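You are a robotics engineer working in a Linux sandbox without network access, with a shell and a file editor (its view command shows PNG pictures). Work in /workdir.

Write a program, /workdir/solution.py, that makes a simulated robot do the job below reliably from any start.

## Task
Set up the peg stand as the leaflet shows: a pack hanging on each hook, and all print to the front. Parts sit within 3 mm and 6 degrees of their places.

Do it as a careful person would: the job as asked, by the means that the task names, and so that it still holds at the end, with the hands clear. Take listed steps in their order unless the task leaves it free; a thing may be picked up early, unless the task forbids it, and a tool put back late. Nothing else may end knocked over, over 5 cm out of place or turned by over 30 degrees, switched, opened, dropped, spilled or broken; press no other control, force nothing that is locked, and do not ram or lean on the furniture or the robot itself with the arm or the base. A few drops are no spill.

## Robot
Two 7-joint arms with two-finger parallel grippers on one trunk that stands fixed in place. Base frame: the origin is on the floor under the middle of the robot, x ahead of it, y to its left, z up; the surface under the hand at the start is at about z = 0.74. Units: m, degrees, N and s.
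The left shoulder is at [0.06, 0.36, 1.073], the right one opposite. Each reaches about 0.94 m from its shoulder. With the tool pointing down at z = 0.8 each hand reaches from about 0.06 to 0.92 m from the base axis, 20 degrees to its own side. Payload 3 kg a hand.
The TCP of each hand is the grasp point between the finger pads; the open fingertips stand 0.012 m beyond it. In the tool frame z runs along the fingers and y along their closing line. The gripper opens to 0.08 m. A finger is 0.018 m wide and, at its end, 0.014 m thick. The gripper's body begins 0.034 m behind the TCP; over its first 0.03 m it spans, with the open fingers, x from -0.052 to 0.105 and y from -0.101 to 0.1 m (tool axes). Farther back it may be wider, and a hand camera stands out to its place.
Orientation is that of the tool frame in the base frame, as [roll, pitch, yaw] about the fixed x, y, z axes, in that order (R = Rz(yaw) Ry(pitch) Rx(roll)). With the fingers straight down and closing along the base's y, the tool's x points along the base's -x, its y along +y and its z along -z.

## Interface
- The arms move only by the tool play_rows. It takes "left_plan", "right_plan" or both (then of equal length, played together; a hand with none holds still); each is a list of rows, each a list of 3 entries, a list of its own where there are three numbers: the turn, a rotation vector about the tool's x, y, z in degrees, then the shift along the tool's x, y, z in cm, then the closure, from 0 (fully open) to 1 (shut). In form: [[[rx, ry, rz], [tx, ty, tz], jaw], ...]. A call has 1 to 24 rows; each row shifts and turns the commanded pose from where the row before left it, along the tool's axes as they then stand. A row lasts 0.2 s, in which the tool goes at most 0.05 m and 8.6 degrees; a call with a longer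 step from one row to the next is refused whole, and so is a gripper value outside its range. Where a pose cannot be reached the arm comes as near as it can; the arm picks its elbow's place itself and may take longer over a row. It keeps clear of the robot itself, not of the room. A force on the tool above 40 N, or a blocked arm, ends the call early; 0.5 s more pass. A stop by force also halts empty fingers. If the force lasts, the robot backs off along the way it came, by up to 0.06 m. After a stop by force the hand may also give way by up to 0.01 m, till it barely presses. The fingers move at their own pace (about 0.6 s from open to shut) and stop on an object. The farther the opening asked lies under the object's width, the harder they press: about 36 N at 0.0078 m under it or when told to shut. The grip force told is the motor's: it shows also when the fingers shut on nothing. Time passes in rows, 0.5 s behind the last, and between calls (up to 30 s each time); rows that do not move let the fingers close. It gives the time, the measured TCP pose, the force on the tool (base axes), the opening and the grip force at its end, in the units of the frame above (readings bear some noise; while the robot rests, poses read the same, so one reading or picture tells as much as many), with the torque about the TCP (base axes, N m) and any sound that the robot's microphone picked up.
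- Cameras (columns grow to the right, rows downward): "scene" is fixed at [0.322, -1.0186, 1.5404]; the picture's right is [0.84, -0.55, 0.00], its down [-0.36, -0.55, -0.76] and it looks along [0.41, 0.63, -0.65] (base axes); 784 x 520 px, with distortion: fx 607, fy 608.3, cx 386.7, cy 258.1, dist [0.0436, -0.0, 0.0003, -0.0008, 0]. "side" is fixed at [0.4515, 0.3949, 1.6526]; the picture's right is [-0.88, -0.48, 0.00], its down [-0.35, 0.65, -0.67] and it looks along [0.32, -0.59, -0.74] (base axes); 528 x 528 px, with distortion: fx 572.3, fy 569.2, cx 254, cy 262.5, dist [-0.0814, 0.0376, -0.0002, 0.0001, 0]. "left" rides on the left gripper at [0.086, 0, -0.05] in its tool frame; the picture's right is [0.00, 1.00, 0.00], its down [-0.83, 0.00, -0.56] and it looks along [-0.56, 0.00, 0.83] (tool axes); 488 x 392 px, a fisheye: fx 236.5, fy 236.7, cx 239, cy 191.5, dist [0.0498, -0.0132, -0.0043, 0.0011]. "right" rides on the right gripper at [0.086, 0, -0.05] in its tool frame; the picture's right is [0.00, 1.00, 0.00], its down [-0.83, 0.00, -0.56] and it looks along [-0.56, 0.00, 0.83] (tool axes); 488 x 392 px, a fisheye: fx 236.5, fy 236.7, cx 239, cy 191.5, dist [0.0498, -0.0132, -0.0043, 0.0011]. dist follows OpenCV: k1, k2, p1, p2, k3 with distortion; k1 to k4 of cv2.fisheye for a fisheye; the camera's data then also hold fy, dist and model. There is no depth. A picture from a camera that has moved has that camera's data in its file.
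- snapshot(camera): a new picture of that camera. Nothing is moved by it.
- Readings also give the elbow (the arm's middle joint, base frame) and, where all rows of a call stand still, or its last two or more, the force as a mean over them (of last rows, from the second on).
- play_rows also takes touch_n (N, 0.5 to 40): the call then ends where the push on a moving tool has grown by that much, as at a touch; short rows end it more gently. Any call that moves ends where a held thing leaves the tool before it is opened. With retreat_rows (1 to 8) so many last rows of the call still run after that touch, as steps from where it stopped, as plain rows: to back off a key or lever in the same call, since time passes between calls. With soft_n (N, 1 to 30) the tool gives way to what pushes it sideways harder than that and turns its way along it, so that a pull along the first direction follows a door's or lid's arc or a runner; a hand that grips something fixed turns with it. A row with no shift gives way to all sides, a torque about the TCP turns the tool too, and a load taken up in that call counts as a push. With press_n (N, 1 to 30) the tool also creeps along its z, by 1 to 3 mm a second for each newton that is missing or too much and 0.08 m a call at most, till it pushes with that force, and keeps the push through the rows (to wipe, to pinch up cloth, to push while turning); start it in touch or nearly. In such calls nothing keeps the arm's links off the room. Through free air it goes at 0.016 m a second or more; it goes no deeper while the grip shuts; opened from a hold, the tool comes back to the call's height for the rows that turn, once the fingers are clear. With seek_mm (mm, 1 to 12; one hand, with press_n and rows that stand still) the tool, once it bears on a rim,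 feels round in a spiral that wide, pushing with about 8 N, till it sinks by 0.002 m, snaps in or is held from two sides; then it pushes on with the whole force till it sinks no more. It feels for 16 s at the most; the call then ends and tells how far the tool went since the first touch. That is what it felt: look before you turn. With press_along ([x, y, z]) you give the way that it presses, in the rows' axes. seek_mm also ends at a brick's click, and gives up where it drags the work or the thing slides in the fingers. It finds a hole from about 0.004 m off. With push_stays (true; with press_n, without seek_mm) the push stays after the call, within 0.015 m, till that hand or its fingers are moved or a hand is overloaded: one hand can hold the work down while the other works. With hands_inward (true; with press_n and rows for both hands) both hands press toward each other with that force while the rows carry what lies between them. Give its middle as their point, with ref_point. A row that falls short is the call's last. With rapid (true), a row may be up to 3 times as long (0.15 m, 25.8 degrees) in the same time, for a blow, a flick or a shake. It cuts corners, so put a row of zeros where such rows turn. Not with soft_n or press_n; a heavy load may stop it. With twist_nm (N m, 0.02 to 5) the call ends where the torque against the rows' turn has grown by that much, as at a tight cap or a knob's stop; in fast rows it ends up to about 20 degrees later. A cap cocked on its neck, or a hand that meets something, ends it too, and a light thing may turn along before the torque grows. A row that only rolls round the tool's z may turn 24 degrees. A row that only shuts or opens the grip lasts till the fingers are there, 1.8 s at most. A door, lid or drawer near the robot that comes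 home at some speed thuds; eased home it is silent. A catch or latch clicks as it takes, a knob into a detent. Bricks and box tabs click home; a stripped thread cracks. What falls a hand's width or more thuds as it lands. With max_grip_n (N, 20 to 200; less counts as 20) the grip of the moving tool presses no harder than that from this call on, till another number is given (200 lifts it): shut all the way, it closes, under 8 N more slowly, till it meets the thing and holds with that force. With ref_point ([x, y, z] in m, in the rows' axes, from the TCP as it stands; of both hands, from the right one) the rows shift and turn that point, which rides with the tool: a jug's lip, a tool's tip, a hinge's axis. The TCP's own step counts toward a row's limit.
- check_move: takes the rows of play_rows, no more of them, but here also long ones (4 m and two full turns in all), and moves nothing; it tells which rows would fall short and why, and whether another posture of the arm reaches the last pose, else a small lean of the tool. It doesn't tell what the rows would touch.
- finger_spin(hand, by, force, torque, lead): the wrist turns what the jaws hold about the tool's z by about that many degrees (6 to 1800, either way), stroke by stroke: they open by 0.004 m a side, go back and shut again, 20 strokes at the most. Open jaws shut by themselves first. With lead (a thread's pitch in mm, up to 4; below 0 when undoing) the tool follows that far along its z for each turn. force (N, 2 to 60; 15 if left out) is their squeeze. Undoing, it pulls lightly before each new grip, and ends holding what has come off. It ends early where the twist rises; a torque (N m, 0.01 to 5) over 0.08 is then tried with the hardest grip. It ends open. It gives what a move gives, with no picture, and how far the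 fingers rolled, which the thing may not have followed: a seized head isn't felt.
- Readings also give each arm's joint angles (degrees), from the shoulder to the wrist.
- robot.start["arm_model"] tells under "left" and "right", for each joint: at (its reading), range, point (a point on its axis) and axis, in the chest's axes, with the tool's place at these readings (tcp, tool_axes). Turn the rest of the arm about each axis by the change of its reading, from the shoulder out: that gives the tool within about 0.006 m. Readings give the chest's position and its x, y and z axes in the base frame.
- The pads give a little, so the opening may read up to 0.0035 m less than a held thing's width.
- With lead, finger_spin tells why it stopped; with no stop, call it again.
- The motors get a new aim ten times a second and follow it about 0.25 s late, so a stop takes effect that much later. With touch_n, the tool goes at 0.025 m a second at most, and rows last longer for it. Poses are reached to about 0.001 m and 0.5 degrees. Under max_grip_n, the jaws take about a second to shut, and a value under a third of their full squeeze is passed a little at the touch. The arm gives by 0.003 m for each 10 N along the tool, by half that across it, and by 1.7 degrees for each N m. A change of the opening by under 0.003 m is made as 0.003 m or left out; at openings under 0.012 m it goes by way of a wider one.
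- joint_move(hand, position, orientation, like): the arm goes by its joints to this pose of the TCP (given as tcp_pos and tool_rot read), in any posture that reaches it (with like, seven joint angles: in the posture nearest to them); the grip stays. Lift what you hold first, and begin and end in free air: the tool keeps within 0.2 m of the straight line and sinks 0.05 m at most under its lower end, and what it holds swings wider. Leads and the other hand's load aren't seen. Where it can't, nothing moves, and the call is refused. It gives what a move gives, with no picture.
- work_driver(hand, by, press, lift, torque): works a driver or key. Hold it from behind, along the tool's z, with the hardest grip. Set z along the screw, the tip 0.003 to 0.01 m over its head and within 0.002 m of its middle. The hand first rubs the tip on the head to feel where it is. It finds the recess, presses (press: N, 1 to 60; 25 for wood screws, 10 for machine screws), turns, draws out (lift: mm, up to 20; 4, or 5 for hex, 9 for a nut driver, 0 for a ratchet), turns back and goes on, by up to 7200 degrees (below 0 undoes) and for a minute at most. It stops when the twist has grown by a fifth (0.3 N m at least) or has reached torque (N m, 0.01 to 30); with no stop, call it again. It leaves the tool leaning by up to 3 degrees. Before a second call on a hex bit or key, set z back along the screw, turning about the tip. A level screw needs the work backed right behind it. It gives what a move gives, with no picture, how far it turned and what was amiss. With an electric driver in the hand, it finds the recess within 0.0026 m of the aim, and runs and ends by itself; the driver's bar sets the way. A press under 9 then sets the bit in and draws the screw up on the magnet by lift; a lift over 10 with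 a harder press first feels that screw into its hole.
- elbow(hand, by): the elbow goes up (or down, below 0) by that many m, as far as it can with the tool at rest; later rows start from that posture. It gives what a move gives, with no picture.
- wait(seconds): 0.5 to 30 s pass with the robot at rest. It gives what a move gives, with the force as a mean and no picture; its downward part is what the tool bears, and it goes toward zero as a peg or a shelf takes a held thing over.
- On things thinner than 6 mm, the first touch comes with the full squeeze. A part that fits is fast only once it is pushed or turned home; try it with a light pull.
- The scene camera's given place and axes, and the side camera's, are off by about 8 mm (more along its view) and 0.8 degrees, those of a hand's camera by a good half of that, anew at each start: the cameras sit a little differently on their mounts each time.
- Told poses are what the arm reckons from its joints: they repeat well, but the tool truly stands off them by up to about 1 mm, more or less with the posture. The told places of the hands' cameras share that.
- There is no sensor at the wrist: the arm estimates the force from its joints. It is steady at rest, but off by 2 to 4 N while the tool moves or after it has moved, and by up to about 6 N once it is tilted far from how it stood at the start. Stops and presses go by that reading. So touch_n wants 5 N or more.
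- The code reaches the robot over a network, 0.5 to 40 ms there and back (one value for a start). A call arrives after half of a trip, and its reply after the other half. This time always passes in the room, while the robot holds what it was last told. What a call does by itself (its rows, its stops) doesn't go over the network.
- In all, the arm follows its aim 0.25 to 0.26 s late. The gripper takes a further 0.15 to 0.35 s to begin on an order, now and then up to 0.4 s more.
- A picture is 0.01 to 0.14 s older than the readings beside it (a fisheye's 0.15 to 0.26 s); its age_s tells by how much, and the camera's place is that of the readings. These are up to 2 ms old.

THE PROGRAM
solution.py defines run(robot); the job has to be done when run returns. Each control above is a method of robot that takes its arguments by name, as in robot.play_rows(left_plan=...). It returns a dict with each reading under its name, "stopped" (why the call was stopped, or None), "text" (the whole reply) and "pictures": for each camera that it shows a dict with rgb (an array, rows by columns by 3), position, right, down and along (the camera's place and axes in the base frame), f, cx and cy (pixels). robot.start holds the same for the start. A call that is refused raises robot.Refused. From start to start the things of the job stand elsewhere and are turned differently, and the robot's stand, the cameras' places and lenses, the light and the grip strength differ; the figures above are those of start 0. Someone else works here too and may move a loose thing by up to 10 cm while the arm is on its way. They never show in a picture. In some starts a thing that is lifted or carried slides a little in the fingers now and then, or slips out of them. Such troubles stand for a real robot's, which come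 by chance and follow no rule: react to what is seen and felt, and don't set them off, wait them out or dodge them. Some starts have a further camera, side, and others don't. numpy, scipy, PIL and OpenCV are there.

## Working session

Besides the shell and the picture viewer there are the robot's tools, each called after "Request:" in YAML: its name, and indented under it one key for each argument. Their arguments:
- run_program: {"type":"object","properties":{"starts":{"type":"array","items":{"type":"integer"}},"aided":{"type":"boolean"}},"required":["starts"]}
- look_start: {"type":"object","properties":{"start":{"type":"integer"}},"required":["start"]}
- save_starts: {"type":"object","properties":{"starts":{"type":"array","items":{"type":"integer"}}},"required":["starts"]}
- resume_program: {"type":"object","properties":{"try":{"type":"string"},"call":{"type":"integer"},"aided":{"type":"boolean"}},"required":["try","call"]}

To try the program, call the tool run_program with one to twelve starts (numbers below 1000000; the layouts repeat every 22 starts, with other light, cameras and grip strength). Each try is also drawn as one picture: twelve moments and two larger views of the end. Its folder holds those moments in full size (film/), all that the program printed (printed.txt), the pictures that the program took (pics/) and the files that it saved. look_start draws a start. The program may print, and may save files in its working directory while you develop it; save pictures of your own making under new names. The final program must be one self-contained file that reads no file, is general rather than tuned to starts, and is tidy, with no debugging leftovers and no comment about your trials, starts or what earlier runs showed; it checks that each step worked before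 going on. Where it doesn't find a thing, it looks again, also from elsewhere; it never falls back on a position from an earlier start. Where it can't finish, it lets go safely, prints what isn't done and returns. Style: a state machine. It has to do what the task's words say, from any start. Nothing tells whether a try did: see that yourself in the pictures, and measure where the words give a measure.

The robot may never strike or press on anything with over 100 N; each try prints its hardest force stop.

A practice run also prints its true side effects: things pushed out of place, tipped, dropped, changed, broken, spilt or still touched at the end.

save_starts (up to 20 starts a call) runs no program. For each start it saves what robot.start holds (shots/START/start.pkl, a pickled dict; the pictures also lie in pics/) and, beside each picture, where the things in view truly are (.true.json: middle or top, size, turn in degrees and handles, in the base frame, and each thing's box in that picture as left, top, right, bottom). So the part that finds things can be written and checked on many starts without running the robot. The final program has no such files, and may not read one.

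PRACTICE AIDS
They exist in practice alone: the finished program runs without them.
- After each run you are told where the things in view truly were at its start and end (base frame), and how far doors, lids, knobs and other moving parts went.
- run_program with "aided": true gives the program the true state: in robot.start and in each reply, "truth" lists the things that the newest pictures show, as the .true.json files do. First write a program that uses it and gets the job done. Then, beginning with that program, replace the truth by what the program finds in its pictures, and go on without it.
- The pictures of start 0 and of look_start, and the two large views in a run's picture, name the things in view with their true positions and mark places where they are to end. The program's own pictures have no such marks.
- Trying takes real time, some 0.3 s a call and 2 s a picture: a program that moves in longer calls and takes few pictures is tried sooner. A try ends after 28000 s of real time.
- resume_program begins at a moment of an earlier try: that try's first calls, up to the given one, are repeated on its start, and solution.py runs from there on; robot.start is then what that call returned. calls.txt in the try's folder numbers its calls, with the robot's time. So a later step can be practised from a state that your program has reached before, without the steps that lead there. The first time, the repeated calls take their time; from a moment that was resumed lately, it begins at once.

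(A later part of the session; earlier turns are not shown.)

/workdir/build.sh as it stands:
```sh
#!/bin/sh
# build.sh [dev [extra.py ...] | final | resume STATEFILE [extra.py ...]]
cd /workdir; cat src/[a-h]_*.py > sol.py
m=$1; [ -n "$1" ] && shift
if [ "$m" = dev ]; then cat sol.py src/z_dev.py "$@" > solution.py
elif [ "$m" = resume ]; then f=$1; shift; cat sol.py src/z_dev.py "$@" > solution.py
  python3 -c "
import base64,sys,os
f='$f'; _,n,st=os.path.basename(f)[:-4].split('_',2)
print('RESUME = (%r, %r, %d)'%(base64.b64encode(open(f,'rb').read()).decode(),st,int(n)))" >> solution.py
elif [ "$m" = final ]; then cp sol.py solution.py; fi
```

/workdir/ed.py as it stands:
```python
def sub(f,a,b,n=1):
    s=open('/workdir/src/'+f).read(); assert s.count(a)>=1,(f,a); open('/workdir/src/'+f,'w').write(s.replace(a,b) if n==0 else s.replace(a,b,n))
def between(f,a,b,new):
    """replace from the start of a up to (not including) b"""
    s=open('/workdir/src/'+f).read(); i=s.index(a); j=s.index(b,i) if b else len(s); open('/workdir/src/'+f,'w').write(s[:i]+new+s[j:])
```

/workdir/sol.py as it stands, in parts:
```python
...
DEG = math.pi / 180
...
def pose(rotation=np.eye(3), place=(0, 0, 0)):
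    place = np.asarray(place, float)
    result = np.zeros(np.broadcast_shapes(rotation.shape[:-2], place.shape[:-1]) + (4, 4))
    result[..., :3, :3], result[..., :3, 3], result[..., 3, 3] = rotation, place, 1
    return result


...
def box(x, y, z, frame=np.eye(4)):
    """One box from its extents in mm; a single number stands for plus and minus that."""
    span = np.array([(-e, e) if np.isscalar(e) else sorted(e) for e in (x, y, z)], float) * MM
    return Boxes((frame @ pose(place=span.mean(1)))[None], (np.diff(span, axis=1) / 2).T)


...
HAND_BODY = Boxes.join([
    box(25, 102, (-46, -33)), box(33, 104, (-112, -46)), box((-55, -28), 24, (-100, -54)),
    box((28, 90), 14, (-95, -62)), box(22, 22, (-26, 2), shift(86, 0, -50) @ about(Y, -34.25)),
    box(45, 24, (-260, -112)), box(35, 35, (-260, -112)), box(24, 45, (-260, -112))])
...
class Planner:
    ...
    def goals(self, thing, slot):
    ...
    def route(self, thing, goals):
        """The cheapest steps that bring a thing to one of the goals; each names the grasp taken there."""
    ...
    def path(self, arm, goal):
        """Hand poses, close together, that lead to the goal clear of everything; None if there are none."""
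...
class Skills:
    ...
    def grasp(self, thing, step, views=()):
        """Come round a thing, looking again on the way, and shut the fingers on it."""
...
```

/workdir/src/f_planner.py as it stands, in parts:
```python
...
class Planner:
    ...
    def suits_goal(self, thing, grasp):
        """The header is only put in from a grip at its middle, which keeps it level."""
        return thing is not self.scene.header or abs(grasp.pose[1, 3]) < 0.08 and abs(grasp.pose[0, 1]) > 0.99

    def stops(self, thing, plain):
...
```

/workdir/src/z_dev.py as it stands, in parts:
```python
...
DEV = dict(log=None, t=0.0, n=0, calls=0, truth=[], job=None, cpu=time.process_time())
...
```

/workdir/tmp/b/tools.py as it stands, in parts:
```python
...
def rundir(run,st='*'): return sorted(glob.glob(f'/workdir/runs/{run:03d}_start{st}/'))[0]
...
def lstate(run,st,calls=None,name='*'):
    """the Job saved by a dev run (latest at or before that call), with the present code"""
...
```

```bash
cd /workdir && cat tmp/t.py | head -40; sed -n 70,100p tools.py; cat src/d_arm.py
```

```text
import sys,time; sys.path.insert(0,'/workdir')
from tools import *
import re,io
cases=[(24,59),(24,56),(24,61),(24,46)][int(sys.argv[1])::2]
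for run,st in cases:
    L=open(rundir(run,st)+'log.txt').readlines()
    for c in [int(l.split()[1][1:]) for l in L if ' PICK (' in l]:
        out=[]
        for z in (-54,-45):
            m,job=lstate(run,st,c,'plan'); m.DEV['log']=f=io.StringIO()
            b=m.box((-55,-28),24,(-100,z)); m.HAND_BODY.poses[2]=b.poses[0]; m.HAND_BODY.halves[2]=b.halves[0]
            job.planner.route(job.task.thing,job.planner.goals(*job.task)); out.append(re.sub(r' +',' ',f.getvalue()[18:].strip()))
        print(st,c,job.task.thing.name,'same' if out[0]==out[1] else '\n   '+out[0][:200]+'\n   '+out[1][:200],flush=True)
    for t in things:
        if t.pose is not None: draw_boxes(im,v,t.solid)
    return im
def perr(T,U):
    import sol as S
    return np.r_[(T[:3,3]-U[:3,3])*1e3,np.degrees(S.turn_vector(T@S.inverse(U)))].round(1)
np.set_printoptions(precision=2,suppress=True,linewidth=200)
# ---- dev-build views
_cams={}
def rundir(run,st='*'): return sorted(glob.glob(f'/workdir/runs/{run:03d}_start{st}/'))[0]
def lv(run,n,st='*'):
    """(view, scene, record) of a saved view"""
    import sol as S, math
    d=pickle.load(open(rundir(run,st)+'v%03d.pkl'%n,'rb'))
    key=(run,st,d['side'])
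    if key not in _cams:
        c=S.Camera.__new__(S.Camera); c.focal,c.centre,c.bend,c.told_mount,c.wood=d['focal'],d['centre'],d['bend'],d['told'],d['wood']
        c.size=d['rgb'].shape[1::-1]; c.rays=c._rays(); c.usable=(c.rays[...,2]>math.cos(60*S.DEG))&((c.rays@c.told_mount[2,:3])>0.26)
        c.mount_information=np.diag(np.array([4e-3,4e-3,7e-3]+[0.6*S.DEG]*3)**-2); _cams[key]=c
    c=_cams[key]; c.mount_error=d['mount_error']
    v=S.View(c,d['rgb'],d['hand'],S.Boxes(*d['parts'])); v.rgb=d['rgb']; v.n=n
    sc=S.Scene()
    for t,p in zip(sc.things,d['poses']): t.pose=p
    if d['margins'] is not None:
        t=sc.table=S.Table.__new__(S.Table); t.margins=d['margins']/200.
        t.grid=np.stack(np.meshgrid([S.TABLE_Z],np.arange(0.2,1.4,t.CELL),np.arange(-1.2,0.8,t.CELL),indexing="ij"),-1)[...,[1,2,0]]
    return v,sc,d
def tshow(v,d,target,span=.09,size=450,g=1.0,lines=True):
    """close view with the true things (upright assumed) drawn"""
    c=vcam(v); c.rgb=v.rgb; w=virt(c,target,span,size,up=-c.R[:,1]); im=gam(w.rgb,g).copy()
    if lines:


# ---------------------------------------------------------------- arms

class Trouble(Exception):
    """A step didn't go as planned."""


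class FellShort(Trouble):
    """The arm didn't get to a pose."""


DOWN = pose(np.diag([-1.0, 1.0, -1.0]))
FULL_OPENING = 0.08
WRIST_TO_TCP = 0.207


def tool(place, yaw=0, tilt=0):
    """The hand pointing down, its fingers swung by tilt towards the direction yaw."""
    return moved(about(Z, yaw) @ about(Y, -tilt) @ DOWN, np.array(place, float))


def backed(hand, distance):
    return hand @ pose(place=[0, 0, -distance])


class Kinematics:
    """The arm's joints, for telling beforehand which poses it reaches with ease."""

    def __init__(self, model, chest):
        self.zero, self.limits = np.array(model["at"]) * DEG, np.array(model["range"]) * DEG
        self.points = transform(chest, np.array(model["point"]))
        self.axes = unit(np.array(model["axis"]) @ chest[:3, :3].T)
        self.hand = chest @ pose(turn(turn_vector(np.array(model["tool_axes"]).T)), model["tcp"])
        self.shoulder = self.points[0]
        self.span = length(self.points[3] - self.shoulder) + length(self.points[5] - self.points[3])
        self.cross = np.cross(np.eye(3), self.axes[:, None])

    def forward(self, joints):
        """The hand's poses, and a point on and the direction of each joint's axis."""
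        rotation, place = np.tile(np.eye(3), (len(joints), 1, 1)), np.zeros((len(joints), 3))
        points, axes = [], []
        for angle, point, axis, cross in zip((joints - self.zero).T[..., None, None], self.points, self.axes, self.cross):
            points.append(rotation @ point + place)
            axes.append(rotation @ axis)
            rotation = rotation @ (np.eye(3) + np.sin(angle) * cross + (1 - np.cos(angle)) * cross @ cross)
            place = points[-1] - rotation @ point
        return pose(rotation, place) @ self.hand, np.stack(points, 1), np.stack(axes, 1)

    def may_reach(self, hands):
        return length(hands[..., :3, 3] - WRIST_TO_TCP * hands[..., :3, 2] - self.shoulder) < self.span + 0.09

    def _first_guess(self, hands):
        wrist = hands[:, :3, 3] - WRIST_TO_TCP * hands[:, :3, 2] - self.shoulder
        joints = np.tile(np.array([0, 15, 0, 100, 0, 65, 0]) * DEG, (len(hands), 1))
        joints[:, 0] = np.arctan2(wrist[:, 1], wrist[:, 0])
        guess, _, axes = self.forward(joints)
        upright = turn(swing(hands[:, :3, 2], guess[:, :3, 2])) @ hands[:, :3, :3]
        joints[:, 6] = (turn_vector(upright @ np.swapaxes(guess[:, :3, :3], 1, 2)) * axes[:, 6]).sum(1)
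        return joints

    def solve(self, hands, seeds=None):
        """Joint angles with the elbow up, and how awkward each pose is (infinite: out of reach)."""
        joints = self._first_guess(hands) if seeds is None else seeds.copy()
        freedom = np.array([1, 1, 0.3, 1, 1, 1, 1])
        for _ in range(26):
            now, points, axes = self.forward(joints)
            error = np.hstack([hands[:, :3, 3] - now[:, :3, 3], 0.3 * turn_vector(hands @ inverse(now))])
            columns = np.concatenate([np.cross(axes, now[:, None, :3, 3] - points), 0.3 * axes], -1) * freedom[:, None]
            damping = 0.2 * np.minimum(length(error), 0.08) + 1e-5
            normal = np.swapaxes(columns, 1, 2) @ columns + np.eye(6) * damping[:, None, None]
            step = (columns @ np.linalg.solve(normal, error[..., None]))[..., 0] * freedom
            joints += step / np.maximum(abs(step).max(1, keepdims=True) / 0.4, 1)
            joints[:, :6] = np.clip(joints[:, :6], self.limits[:6, 0], self.limits[:6, 1])
            joints[:, 3] = np.maximum(joints[:, 3], 24 * DEG)
        if seeds is None:
            joints[:, 6] = (joints[:, 6] - self.limits[6].mean() + math.pi) % (2 * math.pi) + self.limits[6].mean() - math.pi
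        spare_reach = self.span - length(points[:, 5] - self.shoulder)
        spare_turn = np.minimum(joints - self.limits[:, 0], self.limits[:, 1] - joints).min(1) / DEG
        strain = (ramp(spare_reach, 0.03, 0) + ramp(spare_reach, 0.008, 0) + ramp(spare_turn, 25, 5) + 0.7 * ramp(joints[:, 5] / DEG, 20, 0)
                  + 0.7 * ramp(abs(joints[:, 4]) / DEG, 60, 120))
        return joints, np.where((length(error) < 0.5 * MM) & (spare_reach > 1.5 * MM) & (spare_turn > 5), strain, np.inf)

    def limbs(self, joints):
        """Boxes round the forearm and the wrist."""
        _, points, axes = self.forward(joints)
        wrist, across = points[:, 5], axes[:, 5]
        offset = points[:, 6] - wrist
        offset = unit(offset - (offset * axes[:, 6]).sum(1, keepdims=True) * axes[:, 6])
        frames = [pose(np.stack([way, across, np.cross(way, across)], -1), wrist + way * ahead)
                  for way, ahead in ((axes[:, 4], -0.16), (offset, 0.044))]
        return Boxes(np.stack(frames, 1), np.array([[0.21, 0.1, 0.055], [0.09, 0.06, 0.06]]))


class Arm:
    """One arm: its readings, its moves, its camera and what it holds."""

    def __init__(self, robot, side):
        start = robot.start
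        self.robot, self.side = robot, side
        self.kinematics = Kinematics(start["arm_model"][side], pose(np.array(start["chest axes"]).T, start["chest position"]))
        self.held = self.grasp = self.grip = None
        self.camera = self.other = None
        self.read(start)
        self.aim, self.closure = self.pose, 0.0

    def read(self, reply):
        rotation = Rotation.from_euler("xyz", reply[self.side + "_tool_rot"], degrees=True).as_matrix()
        self.pose = pose(rotation, reply[self.side + "_tcp_pos"])
        self.joints = np.array(reply[self.side + "_joint angles"]) * DEG
        self.width = reply[self.side + "_gripper_width"]
        self.force = np.array(reply[self.side + "_contact_force"])
        if self.held:
            self.held.pose = self.pose @ self.grip

    @property
    def solid(self):
        limbs = self.kinematics.limbs(self.joints[None])
        return Boxes.join([hand_boxes(self.width).at(self.pose), Boxes(limbs.poses[0], limbs.halves)])

    def hold(self, thing):
        """Note that the thing, where it is now, rides with this hand."""
        self.held, self.grip, thing.carrier = thing, inverse(self.pose) @ thing.pose, self

    def clamped(self, frame):
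        """The nearest pose of the held thing that lies flat between the pads."""
        meant, closing, tcp = frame @ self.grasp.pose, self.pose[:3, 1], self.pose[:3, 3]
        flat = nudged(frame, np.r_[0, 0, 0, swing(meant[:3, 1], closing)], tcp)
        return moved(flat, closing * (closing @ (tcp - (flat @ self.grasp.pose)[:3, 3])))

    def may_hold(self, frame):
        """Whether the held thing can have slid to this pose."""
        return length((frame @ inverse(self.grip))[:3, 3] - self.pose[:3, 3]) < 15 * MM

    def slack(self, down=4, aside=0, pivot=3):
        """How far the held thing may have moved (mm, degrees): it slides between the pads, mostly down, and turns there."""
        closing, lever = self.pose[:3, 1], self.held.middle - self.pose[:3, 3]
        slides = [np.r_[(Z - closing * closing[2]) * down * MM, 0, 0, 0], np.r_[np.cross(Z, closing) * aside * MM, 0, 0, 0],
                  np.r_[np.cross(closing, lever), closing] * pivot * DEG]
        return np.linalg.cholesky(sum(np.outer(slide, slide) for slide in slides) + spread_of(0.4, 0.4, 0.3, 0.3) ** 2)

    def carrying(self, thing_poses):
        """The hand's poses that put the held thing at those poses."""
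        return thing_poses @ inverse(self.grip)

    def _play(self, rows, **options):
        reply = self.robot.play_rows(**{self.side + "_plan": rows}, **options)
        self.read(reply)
        if reply["stopped"]:
            self.aim = self.pose
        if self.held and ("left the tool" in (reply["stopped"] or "") or self.width < self.grasp.least_width):
            thing = self.held
            self.let_go()
            if not thing.carrier:
                thing.lose()
            raise Trouble(f"the {thing.name} slipped out of the fingers")
        return reply["stopped"]

    def _still_row(self):
        return [[0, 0, 0], [0, 0, 0], self.closure]

    def _rows(self, hands, step, corners):
        rows, last = [], self.aim
        for hand in hands:
            rotation, offset = turn_vector(inverse(last) @ hand), hand[:3, 3] - last[:3, 3]
            count = math.ceil(max(length(offset) / step, length(rotation) / min(8 * DEG, 5 * step), 1e-6))
            for k in range(count):
                axes = last[:3, :3] @ turn(rotation * k / count)
                rows.append([(rotation / count / DEG).tolist(), (offset @ axes / count * 100).tolist(), self.closure])
            if corners:
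                rows.append(self._still_row())
            last = hand
        return rows

    def _arrive(self, goal):
        """Later rows start from the goal, unless the arm fell short of it."""
        is_reached = length(goal[:3, 3] - self.pose[:3, 3]) < 8 * MM and angle_between(goal, self.pose) < 5
        self.aim = goal if is_reached else self.pose

    def feel(self, hands, step=0.004, touch=8):
        """Go slowly through these poses till a touch; tell whether there was one."""
        rows = self._rows(hands, step, corners=False)
        for first in range(0, len(rows), 24):
            if self._play(rows[first:first + 24], touch_n=touch):
                return True
        self._arrive(hands[-1])
        return False

    def push(self, hands, step=0.01, corners=True):
        """Go through these poses, also against a light contact."""
        rows = self._rows(hands, step, corners)
        for first in range(0, len(rows), 24):
            stopped = self._play(rows[first:first + 24])
            if stopped:
                raise Trouble(f"the {self.side} arm was stopped: {stopped}")
        self._arrive(hands[-1])

    def move(self, hands, step=0.01, corners=True):
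        """Go through these poses in free air, and see that the last one is reached."""
        goal = hands[-1]
        for _ in range(3):
            self.push(hands, step, corners)
            error = self.pose[:3, 3] - goal[:3, 3]
            if length(error) < 2 * MM and angle_between(self.pose, goal) < 0.8:
                self.aim = nudged(goal, 0.35 * np.r_[error, turn_vector(self.pose @ inverse(goal))], goal[:3, 3])
                return
            self.aim, hands = self.pose, [goal]
            if length(error) > 0.03 or angle_between(self.pose, goal) > 10:
                break
        if length(error) > 4 * MM or angle_between(self.pose, goal) > 2:
            raise FellShort(f"the {self.side} arm fell short of a pose")

    def wipe(self, offset, force):
        """Slide the fingertips by a level offset while they press down."""
        rows = self._rows([moved(self.aim, offset)], 0.004, corners=False)
        for first in range(0, len(rows), 20):
            if self._play([self._still_row()] * 4 + rows[first:first + 20], press_n=force, press_along=(-self.pose[2, :3]).tolist()):
                break
        self.aim = self.pose

    def jaws(self, width, **options):
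        self.closure = float(np.clip(1 - width / FULL_OPENING, 0, 1))
        self._play([self._still_row()] * 3, **options)

    def let_go(self):
        thing, self.held = self.held, None
        thing.carrier = self.other if self.other.held is thing else None
        self.jaws(self.grasp.opening)

    def straighten(self):
        """Bring the elbow back over the arm where it has swung far round. The hand must be in free air."""
        if abs(self.joints[2]) > 40 * DEG:
            (joints,), _ = self.kinematics.solve(self.pose[None])
            angles = Rotation.from_matrix(self.pose[:3, :3]).as_euler("xyz", degrees=True)
            self.read(self.robot.joint_move(hand=self.side, position=self.pose[:3, 3].tolist(), orientation=angles.tolist(),
                                            like=(joints / DEG).tolist()))
            self.aim = self.pose

    def look(self):
        """A picture from the hand's camera, once the hand has come to rest."""
        self._play([self._still_row()])
        picture = self.robot.snapshot(camera=self.side)["pictures"][self.side]
        self.camera = self.camera or Camera(picture, self.pose)
        return View(self.camera, picture["rgb"], self.pose, Boxes.join([finger_boxes(self.width).at(self.pose), self.other.solid]))
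```

```bash
cd /workdir && cat > tmp/t.py <<'EOF'
import sys,time; sys.path.insert(0,'/workdir')
from tools import *
import re,io
cases=[(24,59),(24,56),(24,61),(24,46),(24,54),(24,55),(24,57),(24,58)][int(sys.argv[1])::2]
for run,st in cases:
    L=open(rundir(run,st)+'log.txt').readlines()
    for c in [int(l.split()[1][1:]) for l in L if ' PICK (' in l]:
        out=[]
        for z in (-54,-48):
            m,job=lstate(run,st,c,'plan'); m.DEV['log']=f=io.StringIO()
            b=m.box((-55,-28),24,(-100,z)); m.HAND_BODY.poses[2]=b.poses[0]; m.HAND_BODY.halves[2]=b.halves[0]
            job.planner.route(job.task.thing,job.planner.goals(*job.task)); out.append(re.sub(r' +',' ',f.getvalue()[18:].strip()))
        if out[0]!=out[1]: print(st,c,job.task.thing.name,'\n   '+out[0][:170]+'\n   '+out[1][:170],flush=True)
EOF
(python3 tmp/t.py 0 > tmp/o0.txt 2>&1 & python3 tmp/t.py 1 > tmp/o1.txt 2>&1; wait); cat tmp/o0.txt tmp/o1.txt
```

```text
59 72 hook 
   origin lean0 right x[ 0 2 22] from[ 0 -50 87] cam[0 9 5] | bar lean0 right
   origin lean0 right x[ 0 -7 20] from[ 0 17 98] cam[ 0 -10 2] | bar lean0 right
59 250 yellow pack 
   origin lean0 right y[-4 0 82] from[-12 0 99] cam[-10 0 -1] | prong lean0 right
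   origin lean0 right y[-5 0 82] from[-26 0 97] cam[-10 0 -3] | prong lean0 right
61 404 header 
   origin lean13 left x[ 0 126 64] from[ 0 21 98] cam[ 0 10 -2] | hand-over (0.6750 0.0300 0.8250)[0. 0. 0.] right x[ 0 -25 66] from[ 0 -53 85] cam[0 8 5] | posts lean0 righ
   origin lean13 left x[ 0 126 64] from[ 0 21 98] cam[ 0 10 -2] | hand-over (0.6750 0.0300 0.8250)[0. 0. 0.] right x[ 0 0 68] from[ 0 -67 74] cam[0 7 7] | posts lean0 right
54 294 header 
   origin lean0 left x[ 0 126 64] from[ 0 21 98] cam[ 0 10 -2] | hand-over (0.6300 0.1000 0.9050)[0. 0. 0.] right x[ 0 -25 66] from[ 0 -53 85] cam[0 8 5] | posts lean0 right
   origin lean0 left x[ 0 126 64] from[ 0 21 98] cam[ 0 10 -2] | hand-over (0.6300 0.1000 0.9050)[0. 0. 0.] right x[ 0 0 68] from[ 0 -67 74] cam[0 7 7] | posts lean0 right
57 120 hook 
   origin lean0 right x[ 0 -5 22] from[ 0 -64 77] cam[0 8 6] | bar lean0 right
   origin lean0 right x[ 0 -6 22] from[ 0 -50 87] cam[0 9 5] | bar lean0 right
57 301 header 
   origin lean0 left x[ 0 126 64] from[ 0 21 98] cam[ 0 10 -2] | hand-over (0.6200 0.1000 0.9050)[0. 0. 0.] right x[ 0 -25 66] from[ 0 -53 85] cam[0 8 5] | posts lean0 right
   origin lean0 left x[ 0 126 64] from[ 0 21 98] cam[ 0 10 -2] | hand-over (0.6200 0.1000 0.9050)[0. 0. 0.] right x[ 0 0 68] from[ 0 -67 74] cam[0 7 7] | posts lean0 right
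56 240 blue pack 
   origin lean0 right y[ 9 0 13] from[ 93 0 -37] cam[4 0 9] | table (0.7223 -0.5855 0.7497)[ 30. -90. 0.] right y[ 8 0 80] from[71 0 71] cam[ 7 0 -7] | table (0.6800 -0.6100
   origin lean0 right y[ 9 0 13] from[ 93 0 -37] cam[4 0 9] | table (0.7223 -0.5855 0.7497)[ 30. -90. 0.] right y[10 0 62] from[97 0 26] cam[-3 0 10] | table (0.6800 -0.6100
56 459 header 
   origin lean15 left x[ 0 126 64] from[ 0 21 98] cam[ 0 10 -2] | hand-over (0.6750 0.0300 0.8250)[0. 0. 0.] right x[ 0 -25 66] from[ 0 -53 85] cam[0 8 5] | posts lean0 righ
   origin lean15 left x[ 0 126 64] from[ 0 21 98] cam[ 0 10 -2] | hand-over (0.6750 0.0300 0.8250)[0. 0. 0.] right x[ 0 0 68] from[ 0 -67 74] cam[0 7 7] | posts lean0 right
46 72 hook 
   origin lean0 right x[ 0 2 22] from[ 0 -50 87] cam[0 9 5] | bar lean0 right
   origin lean0 right x[ 0 -7 20] from[ 0 17 98] cam[ 0 -10 2] | bar lean0 right
46 280 red pack 
   origin lean0 right y[-5 0 82] from[-26 0 97] cam[10 0 3] | prong lean0 right
   origin lean0 right y[-4 0 82] from[-12 0 99] cam[10 0 1] | prong lean0 right
46 462 yellow pack 
   origin lean0 right y[-7 0 81] from[-62 0 79] cam[-8 0 -6] | prong lean0 right
   origin lean0 right y[-8 0 80] from[-71 0 71] cam[-7 0 -7] | table (0.6000 -0.5400 0.7400)[ 0. 0. 90.] right y[-5 0 82] from[-26 0 97] cam[10 0 3] | prong lean0 right
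55 311 header 
   origin lean0 left x[ 0 126 64] from[ 0 21 98] cam[ 0 10 -2] | hand-over (0.6150 0.1000 0.9050)[0. 0. 0.] right x[ 0 -25 66] from[ 0 -53 85] cam[0 8 5] | posts lean0 right
   origin lean0 left x[ 0 126 64] from[ 0 21 98] cam[ 0 10 -2] | hand-over (0.6150 0.1000 0.9050)[0. 0. 0.] right x[ 0 0 68] from[ 0 -67 74] cam[0 7 7] | posts lean0 right
58 295 header 
   origin lean0 left x[ 0 126 64] from[ 0 21 98] cam[ 0 10 -2] | hand-over (0.6300 0.1000 0.9050)[0. 0. 0.] right x[ 0 -25 66] from[ 0 -53 85] cam[0 8 5] | posts lean0 right
   origin lean0 left x[ 0 126 64] from[ 0 21 98] cam[ 0 10 -2] | hand-over (0.6300 0.1000 0.9050)[0. 0. 0.] right x[ 0 0 68] from[ 0 -67 74] cam[0 7 7] | posts lean0 right
```

```bash
cd /workdir && cat > tmp/e.py <<'EOF'
import sys; sys.path.insert(0,'/workdir')
from ed import *
sub('f_planner.py','''        """The header is only put in from a grip at its middle, which keeps it level."""
        return thing is not self.scene.header or abs(grasp.pose[1, 3]) < 0.08 and abs(grasp.pose[0, 1]) > 0.99
''','''        """A grip at its middle keeps the header level; a pack's grip has to keep the hand's back off the hook's tab."""
        if thing is self.scene.header:
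            return abs(grasp.pose[1, 3]) < 0.08 and abs(grasp.pose[0, 1]) > 0.99
        return thing in self.scene.hooks or grasp.pose[0, 0] > -math.cos(11 * DEG)
''')
EOF
python3 tmp/e.py && ./build.sh && cat > tmp/t.py <<'EOF'
import sys,time; sys.path.insert(0,'/workdir')
from tools import *
import re,io
m,job=lstate(24,59,250,'plan'); m.DEV['log']=f=io.StringIO()
job.planner.route(job.task.thing,job.planner.goals(*job.task)); print(f.getvalue())
EOF
./build.sh dev && python3 tmp/t.py; cat src/c_vision.py
```

```text
   0.0 #0    route origin lean0 right y[-5  0 82] from[-26   0  97] cam[-10   0  -3] | prong lean0 right 



# ---------------------------------------------------------------- pictures

def ramp(values, zero_at, one_at):
    return np.clip((values - zero_at) / (one_at - zero_at), 0, 1)


def colour_share(colour, a, b, light):
    """How much pixels look like a colour, from red-green, blue-green and log brightness.

    All three are taken relative to the table's wood, which removes the camera's own cast.
    """
    if colour == "wood":
        return ramp(np.hypot(a, b), 0.04, 0.02) * ramp(light, -1.1, -0.8)
    if colour == "red":
        return ramp(a, 0.10, 0.18) * ramp(b - 0.27 * a, 0.045, 0.015) * ramp(b, -0.05, -0.02)
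    if colour == "blue":
        return ramp(b, 0.13, 0.19) * ramp(a, -0.01, -0.04)
    if colour == "yellow":
        return ramp(b, -0.08, -0.16) * ramp(a + 0.6 * b, 0.03, 0)
    if colour == "pink":
        return ramp(a, 0.07, 0.14) * ramp(b - 0.27 * a, 0.015, 0.045)
    if colour == "pale":
        return ramp(a, 0.005, 0.03) * ramp(a, 0.19, 0.12) * ramp(b - 0.27 * a, 0.015, 0.04)
    if colour == "title":
        return np.maximum(colour_share("pink", a, b, light), 0.8 * ramp(b - 0.27 * a, 0.02, 0.04) * ramp(a, 0, 0.03))
    if colour == "brown":
        return ramp(a, 0.02, 0.045) * ramp(a, 0.17, 0.13) * ramp(b, 0, -0.02) * ramp(b, -0.14, -0.1)
    grey = ramp(a, 0.03, 0.005) * ramp(b, 0.02, 0.04) * ramp(b, 0.17, 0.13)
    level = light - 8 * (b - 0.08)
    if colour == "dark":
        return np.maximum(grey * ramp(level, -0.35, -0.55), ramp(light, -1.0, -1.3))
    shaded, lit = grey * ramp(level, -0.7, -0.45), grey * ramp(level, -0.3, -0.05)
    if colour == "label":
        return shaded
    if colour == "paper":
        return np.maximum(lit, 0.6 * (1 - colour_share("wood", a, b, light)))
    return np.maximum(lit, 0.75 * shaded)


WHITES = {"white", "label"}


def widened(depth):
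    return cv2.dilate(np.isfinite(depth).astype(np.uint8), np.ones((5, 5))) > 0


def small_pose(step):
    return pose(turn(step[3:]), step[:3])


class Camera:
    """A hand camera: its fisheye lens, its wood colour, and what is known of its mount."""

    def __init__(self, picture, hand):
        self.focal = np.array([picture["f"], picture["fy"]])
        self.centre = np.array([picture["cx"], picture["cy"]])
        self.bend = np.array(picture["dist"], float)
        self.size = picture["rgb"].shape[1::-1]
        axes = np.array([picture["right"], picture["down"], picture["along"]]).T
        self.told_mount = inverse(hand) @ pose(turn(turn_vector(axes)), picture["position"])
        self.mount_error = np.zeros(6)
        self.mount_information = np.diag(np.array([4 * MM, 4 * MM, 7 * MM] + [0.6 * DEG] * 3) ** -2)
        self.rays = self._rays()
        self.usable = (self.rays[..., 2] > math.cos(60 * DEG)) & ((self.rays @ self.told_mount[2, :3]) > 0.26)
        self.wood = self._wood(picture["rgb"], hand @ self.told_mount)

    @property
    def mount(self):
        return self.told_mount @ small_pose(self.mount_error)

    def _stretch(self, angle):
        square = angle * angle
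        k = [float(value) for value in self.bend]
        return 1 + square * (k[0] + square * (k[1] + square * (k[2] + square * k[3])))

    def _rays(self):
        flat = (np.dstack(np.meshgrid(*map(np.arange, self.size))) - self.centre) / self.focal
        angle = bent = length(flat)
        for _ in range(8):
            angle = bent / self._stretch(angle)
        return np.dstack([unit(flat) * np.sin(angle)[..., None], np.cos(angle)])

    def _wood(self, rgb, frame):
        """The commonest colour at table height ahead of the camera."""
        rays = self.rays @ frame[:3, :3].T
        ahead = rays[..., 0] / np.maximum(-rays[..., 2], 1e-6)
        pixels = cv2.blur(rgb, (5, 5))[self.usable & (ahead > 0.35) & (ahead < 1.5)].astype(float) + 1
        shares = pixels / pixels.sum(1, keepdims=True)
        guesses = shares[::len(shares) // 60]
        warm = guesses[:, 0] - guesses[:, 2] > 0.03
        near = [length(shares - guess) < 0.012 for guess in (guesses[warm] if warm.any() else guesses)]
        return np.median(pixels[max(near, key=np.sum)], axis=0)

    def project(self, points):
        """Pixels of points in the camera's own axes."""
        off_axis = np.hypot(points[..., 0], points[..., 1]) + 1e-9
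        angle = np.minimum(np.arctan2(off_axis, points[..., 2]), 1.5)
        scale = (angle * self._stretch(angle) / off_axis)[..., None]
        return points[..., :2] * scale * self.focal.astype(points.dtype) + self.centre.astype(points.dtype)

    def shows(self, points, width):
        """Which points, given in the hand's axes, are in the picture and not behind fingers that far apart."""
        eye = self.mount[:3, 3]
        clear = finger_boxes(width).entry(eye, points.reshape(-1, 3) - eye).reshape(points.shape[:-1]) > 1
        pixels = self.project(transform(inverse(self.mount), points.reshape(-1, 3))).reshape(*clear.shape, 2)
        return clear & self.usable[self.index(pixels)] & (abs(pixels - self.centre) < 0.45 * np.array(self.size)).all(-1)

    def index(self, pixels):
        """Row and column of pixels; those outside fall on the border, which is never usable."""
        whole = (pixels + 0.5).astype(int)
        return np.clip(whole[..., 1], 0, self.size[1] - 1), np.clip(whole[..., 0], 0, self.size[0] - 1)


class View:
    """One picture, with the pose of the hand that took it and boxes round the robot's parts in it."""

    def __init__(self, camera, rgb, hand, robot_parts):
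        self.camera, self.hand = camera, hand
        self.error = np.zeros(6)
        self.image = cv2.GaussianBlur(rgb.astype(np.float32), (0, 0), 0.6)
        relative = cv2.GaussianBlur(self.image, (0, 0), 0.7) / camera.wood.astype(np.float32) + 0.02
        total = relative.sum(-1)
        red, green, blue = np.moveaxis(relative, -1, 0) / total
        self.features = red - green, blue - green, np.log(total / 3)
        self.robot_parts = robot_parts
        self.shares = {}

    @property
    def frame(self):
        return self.hand @ self.camera.mount @ small_pose(self.error)

    def project(self, points):
        return self.camera.project(transform(inverse(self.frame), points))

    def share(self, colour):
        if colour not in self.shares:
            self.shares[colour] = colour_share(colour, *self.features)
        return self.shares[colour]

    def depth(self, boxes):
        """For each pixel the distance to the nearest of the boxes."""
        rays = self.camera.rays[::2, ::2]
        result = np.full(rays.shape[:2], np.inf, np.float32)
        for frame, half in zip(*boxes.at(inverse(self.frame))):
            distance, radius = length(frame[:3, 3]), length(half)
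            cone = rays @ frame[:3, 3] > (math.sqrt(distance ** 2 - radius ** 2) if distance > radius else -1)
            hit = Boxes(frame[None], half[None]).entry(np.zeros(3), rays[cone])
            result[cone] = np.minimum(result[cone], hit)
        return cv2.resize(result, self.camera.size, interpolation=cv2.INTER_NEAREST)

    def free_depth(self, boxes):
        """The same, widened a little and zero at the lens' rim; and the pixels that show the robot."""
        own = self.depth(self.robot_parts)
        depth = cv2.erode(np.minimum(self.depth(boxes), own).clip(0, 9), np.ones((3, 3)))
        depth[~self.camera.usable] = 0
        depth[:3] = depth[-3:] = depth[:, :3] = depth[:, -3:] = 0
        return depth, widened(own)


# ---------------------------------------------------------------- finding by colour

NEAREST = 0.05


class Evidence:
    """What some pictures say for and against poses of one shape among other known things."""

    def __init__(self, shape, views, others, table=None, doubt=0.2):
        """A pixel that has the right colour, but may have it from something else, counts only by doubt."""
        self.shape, self.views, self.sights = shape, views, []
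        solids = Boxes.join(other.solid for other in others)
        shiny = Boxes.join(other.shape.shiny.at(other.pose) for other in others)
        for view in views:
            depth, doubtful = view.free_depth(solids)
            doubtful |= widened(view.depth(shiny))
            if table is not None:
                doubtful |= ~table.fills(view) & (depth > 5)
            maps = []
            for colour in shape.palette:
                kin = {colour, "paper"} | (WHITES if colour in WHITES else set())
                alike = Boxes.join(other.solid for other in others if kin & set(other.shape.palette))
                taken = widened(view.depth(alike))
                value = 2 * view.share(colour) - 1
                unsure = taken | (doubtful if colour in WHITES | {"dark", "paper"} else False)
                maps.append(np.where(unsure & (value > 0), doubt * value, value))
            self.sights.append((view, np.array(maps), depth))

    def weigh(self, poses, stride=1, prints_only=False):
        """For each pose: pixels that fit less pixels that don't, and pixels in sight."""
        shape = self.shape
        chosen = abs(shape.normals[:, 0]) > 0.9 if prints_only else slice(None, None, stride)
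        points, normals = shape.points[chosen].astype(np.float32), shape.normals[chosen]
        score, seen = np.zeros((2, len(poses)))
        for view, maps, depth in self.sights:
            relative = inverse(view.frame) @ poses
            local = transform(relative.astype(np.float32), points)
            distance = np.sqrt(np.einsum("nmi,nmi->nm", local, local))
            cosine = (inverse(relative)[:, :3, 3] @ normals.T - (points * normals).sum(1)) / distance
            row, column = view.camera.index(view.camera.project(local))
            area = stride * shape.areas[chosen] * view.camera.focal.prod() * cosine / distance ** 2
            area *= (distance > NEAREST) & (distance < depth[row, column] + 3 * MM) & (cosine > 0.25 * prints_only)
            score += (area * maps[shape.colours[chosen], row, column]).sum(1)
            seen += area.sum(1)
        return score, seen

    def peaks(self, grid, count):
        """The places in a grid of points (..., 3) that have the shape's colours in most pictures."""
        total, sighted = np.zeros(grid.shape[:-1]), np.zeros(grid.shape[:-1])
        for view, maps, depth in self.sights:
            row, column = view.camera.index(view.project(grid))
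            visible = length(grid - view.frame[:3, 3]) < depth[row, column]
            total += visible * maps.max(0)[row, column]
            sighted += visible
        cell = length(grid[0, 1, 0] - grid[0, 0, 0])
        blur = self.shape.radius / cell / 6
        field = ndimage.gaussian_filter(np.maximum(total / (sighted + 1), 0), (0, blur, blur))
        tops = (field == ndimage.maximum_filter(field, (len(grid) * 2, 1 + int(6 * blur), 1 + int(6 * blur))))
        tops &= field > max(0.25 * field.max(), 0.01)
        return grid[tops][np.argsort(-field[tops])[:count]]

    def climb(self, poses, spread, rounds=10, tries=24, stride=1):
        """Improve each pose by random steps that start at this spread and shrink."""
        random = np.random.default_rng(0)
        for k in range(rounds):
            size = len(poses), tries, 6
            steps = (random.normal(size=size) * (random.random(size) < 0.6)) @ spread.T * 0.75 ** k
            steps[:, 0] = 0
            pivots = transform(poses, self.shape.middle[None])
            trials = nudged(poses[:, None], steps, pivots)
            scores = self.weigh(trials.reshape(-1, 4, 4), stride)[0].reshape(len(poses), tries)
            poses = trials[np.arange(len(poses)), scores.argmax(1)]
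        return poses[np.argsort(-scores.max(1))]

    def best(self, poses, count):
        """The most telling of many poses, none much like a better one."""
        scores = np.concatenate([self.weigh(part, 3)[0] for part in np.array_split(poses, len(poses) // 500 + 1)])
        kept = []
        for candidate in poses[np.argsort(-scores)[:20 * count]]:
            if all(angle_between(candidate, other) > 25 or length(candidate[:3, 3] - other[:3, 3]) > 0.03
                   for other in kept):
                kept.append(candidate)
        return np.array(kept[:count])

    def facing(self, frame):
        """This pose, or a flipped one if the print clearly speaks for that."""
        flipped = frame @ self.shape.flips
        score, seen = self.weigh(flipped, prints_only=True)
        score[0] += 0.05 * seen[0] + 60
        return flipped[score.argmax()]

    def header_offset(self, frame):
        """By how many mm the header lies along its length from this pose; its long edges don't tell that."""
        offsets, along = np.arange(-30, 31), np.arange(-HEADER_HALF - 30, HEADER_HALF + 30) + 0.5
        points = transform(frame, np.array(list(itertools.product([0], along, range(6, 66, 6)))) * MM)
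        votes = np.zeros(len(points))
        for view, maps, depth in self.sights:
            rays = points - view.frame[:3, 3]
            across, lengthwise, _ = abs(unit(rays) @ frame[:3, :3]).T
            row, column = view.camera.index(view.project(points))
            votes += (length(rays) < depth[row, column]) * (across > 0.15 + 0.3 * lengthwise) * maps.max(0)[row, column]
        scores = np.convolve(votes.reshape(len(along), -1).sum(1), np.ones(2 * HEADER_HALF), "valid")
        return offsets[(scores - 2 * abs(offsets)).argmax()]

    def support(self, frame):
        """From -1 to 1: how well the pixels in sight fit this pose. In shade white may look like wood."""
        score, seen = self.weigh(frame[None])
        return max(score[0] / (seen[0] + 30), -0.1 if "white" in self.shape.palette else -1)


def spread_of(across, up, tilt, yaw):
    """How uncertain a pose is (the root of its covariance), from mm and degrees."""
    return np.diag([across * MM, across * MM, up * MM, tilt * DEG, tilt * DEG, yaw * DEG])


# ---------------------------------------------------------------- measuring by edges

def nearest_edges(image, pixels, normals, reach):
    """How far along each normal the picture has an edge, and how strong that is."""
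    along = np.arange(-reach - 1.5, reach + 1.51, 0.5)
    sideways = np.array([-1.5, -0.5, 0.5, 1.5])[:, None] * (normals[:, ::-1] * [1, -1])[:, None, None]
    spots = pixels[:, None, None] + along[:, None, None] * normals[:, None, None] + sideways
    spots = spots.astype(np.float32).reshape(len(pixels), -1, 2)
    profile = cv2.remap(image, spots[..., 0], spots[..., 1], cv2.INTER_CUBIC).reshape(len(pixels), -1, 4, 3).mean(2)
    slope = length(profile[:, 2:] - profile[:, :-2])
    before, here, after = slope[:, :-2], slope[:, 1:-1], slope[:, 2:]
    merit = here * (here >= before) * (here > after) * np.exp(-(along[2:-2] / reach) ** 2)
    top = np.arange(len(pixels)), merit.argmax(1)
    fine = (before - after)[top] / np.minimum((before - 2 * here + after)[top], -1e-6) / 4
    return along[2:-2][top[1]] + np.clip(fine, -0.25, 0.25), here[top] * (merit[top] > 0)


def edge_errors(view, thing, solids, reach):
    """For a thing's edge points in sight: place, pixels per metre of shift and of thickening, error, weight."""
    shape, eye, axes = thing.shape, view.frame[:3, 3], thing.pose[:3, :3]
    points, ways = transform(thing.pose, shape.edge_points), shape.edge_ways @ axes.T
    radial = unit(np.cross(ways, points - eye)) * shape.edge_radii[:, None]
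    points, outwards = points + radial, shape.edge_outwards @ axes.T + unit(radial)
    pixels = view.project(points)
    chord = view.project(points + ways * shape.spacing) - pixels
    density = np.minimum(length(chord) / 3, 1)
    keep = view.camera.usable[view.camera.index(pixels)] & (np.diff(np.cumsum(density) // 1, prepend=0) > 0)
    keep &= (pixels > 8).all(1) & (pixels < np.subtract(view.camera.size, 8)).all(1)
    keep[keep] = solids.entry(eye, points[keep] - eye) > 0.9995
    points, pixels, normals = points[keep], pixels[keep], unit(chord[keep])[:, ::-1] * [1, -1]
    if not len(points):
        return points, points, *np.zeros((3, 0))
    error, strength = nearest_edges(view.image, pixels, normals, reach)
    gains = np.stack([((view.project(points + 1e-6 * axis) - pixels) * normals).sum(1) / 1e-6 for axis in (X, Y, Z)], 1)
    return points, gains, (gains * outwards[keep]).sum(1), error, ramp(strength, 3, 15)


def fit_edges(priors, views, others, reach=4, calibrate=False):
    """Move things ({thing: spread}) till their edges meet those in the pictures.

    Each of several pictures may be a little off its told place, and its blur may thicken or
    thin a thing. With calibrate the camera's mount is fitted too. Returns for each thing the share of its edge points that were met.
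    """
    things, camera = list(priors), views[0].camera
    first_view = 6 * len(things) + 6
    wobble = np.repeat([0.5 * MM, 0.06 * DEG], 3) * (1 if len(views) > 1 else 1e-3)
    spreads = list(priors.values()) + [np.eye(6) * 1e-7] + [np.diag(wobble)] * len(views)
    sightings = list(itertools.product(enumerate(views), enumerate(things)))
    spreads.append(np.eye(len(sightings)) * 0.3 * MM)
    stiffness = block_diag(*(np.linalg.inv(spread @ spread.T) for spread in spreads))
    mount = slice(first_view - 6, first_view)
    if calibrate:
        stiffness[mount, mount] = camera.mount_information
    travelled = np.zeros(len(stiffness))
    for view in views:
        view.error = np.zeros(6)
    for radius in [r for r in (8, 8, 6, 6, 4, 4, 3, 2) if r <= reach] + [2, 1.5, 1.5]:
        solids = Boxes.join(thing.solid for thing in things + [o for o in others if o not in priors])
        rows = []
        for k, ((v, view), (t, thing)) in enumerate(sightings):
            points, gains, thickening, error, weight = edge_errors(view, thing, Boxes.join([solids, view.robot_parts]), radius)
            jacobian = np.zeros((len(points), len(stiffness)))
            jacobian[:, 6 * t:6 * t + 6] = np.hstack([gains, np.cross(points - thing.middle, gains)])
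            jacobian[:, k - len(sightings)] = thickening
            eye, axes = view.frame[:3, 3], view.frame[:3, :3]
            own = slice(first_view + 6 * v, first_view + 6 * v + 6)
            jacobian[:, own] = jacobian[:, mount] = -np.hstack([gains @ axes, np.cross(points - eye, gains) @ axes])
            rows.append((jacobian, error, weight, np.full(len(points), t)))
        jacobian, error, weight, owner = map(np.concatenate, zip(*rows))
        step = np.zeros(len(stiffness))
        for _ in range(6):
            weighted = jacobian.T * weight / (1 + ((error - jacobian @ step) / (radius / 4)) ** 2) / 0.6 ** 2
            normal = weighted @ jacobian + stiffness
            step = np.linalg.solve(normal, weighted @ error - stiffness @ travelled)
        travelled[:-len(sightings)] += step[:-len(sightings)]
        for t, thing in enumerate(things):
            thing.pose = nudged(thing.pose, step[6 * t:6 * t + 6], thing.middle)
        camera.mount_error = camera.mount_error + step[mount]
        for v, view in enumerate(views):
            view.error = view.error + step[first_view + 6 * v:first_view + 6 * v + 6]
    if calibrate:
        camera.mount_information = np.linalg.inv(np.linalg.inv(normal)[mount, mount])
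    met = weight * (abs(error - jacobian @ step) < 0.8)
    return {thing: met[owner == t].sum() / ((owner == t).sum() + 5) for t, thing in enumerate(things)}


class Table:
    """The outline of the table top: the hull of the largest patch of wood seen at its height."""

    CELL = 0.005

    def __init__(self, views):
        self.grid = np.stack(np.meshgrid([TABLE_Z], np.arange(0.2, 1.4, self.CELL), np.arange(-1.2, 0.8, self.CELL),
                                         indexing="ij"), -1)[..., [1, 2, 0]]
        votes, sighted = np.zeros((2,) + self.grid.shape[1:3])
        for view in views:
            row, column = view.camera.index(view.project(self.grid[0]))
            visible = view.free_depth(Boxes.join([]))[0][row, column] > 5
            votes += visible * view.share("wood")[row, column]
            sighted += visible
        wood = ndimage.binary_opening(votes > 0.45 * sighted + 0.1, iterations=3)
        labels, _ = ndimage.label(wood)
        patch = labels == 1 + np.bincount(labels.ravel(), minlength=2)[1:].argmax()
        inside = np.zeros(wood.shape, np.uint8)
        if patch.any():
            cv2.fillConvexPoly(inside, cv2.convexHull(np.argwhere(patch)[:, ::-1].astype(np.int32)), 1)
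        self.margins = ndimage.distance_transform_edt(np.pad(inside, 1))[1:-1, 1:-1] * self.CELL

    def margin(self, points):
        """How far inside the outline points lie; zero outside."""
        cells = np.rint((points[..., :2] - self.grid[0, 0, 0, :2]) / self.CELL)
        cells = np.clip(cells, 0, np.subtract(self.margins.shape, 1)).astype(int)
        return self.margins[cells[..., 0], cells[..., 1]]

    def fills(self, view):
        """The pixels whose rays end on the table."""
        rays, eye = view.camera.rays @ view.frame[:3, :3].T, view.frame[:3, 3]
        return self.margin(eye + rays * (eye[2] - TABLE_Z) / np.maximum(-rays[..., 2:], 1e-3)) > 0.01

    def layers(self, heights):
        """A grid of points at these heights over the table."""
        rows, columns = ndimage.find_objects((self.margins > 0).astype(int))[0]
        return self.grid[:, rows, columns] + np.multiply.outer(heights, Z)[:, None, None]


def resting_poses(shape, places, floors=(TABLE_Z,), rests=None, step=15):
    """All ways in which the shape can lie on those floors with its middle over those places."""
    turned = (about(Z, np.arange(0, 360, step))[:, None] @ (shape.rests if rests is None else rests)).reshape(-1, 4, 4)
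    middles = transform(turned, shape.middle[None])[:, 0] * [1, 1, 0]
    return np.array([moved(turned, [x, y, floor] - middles) for x, y, _ in places for floor in floors]).reshape(-1, 4, 4)
```

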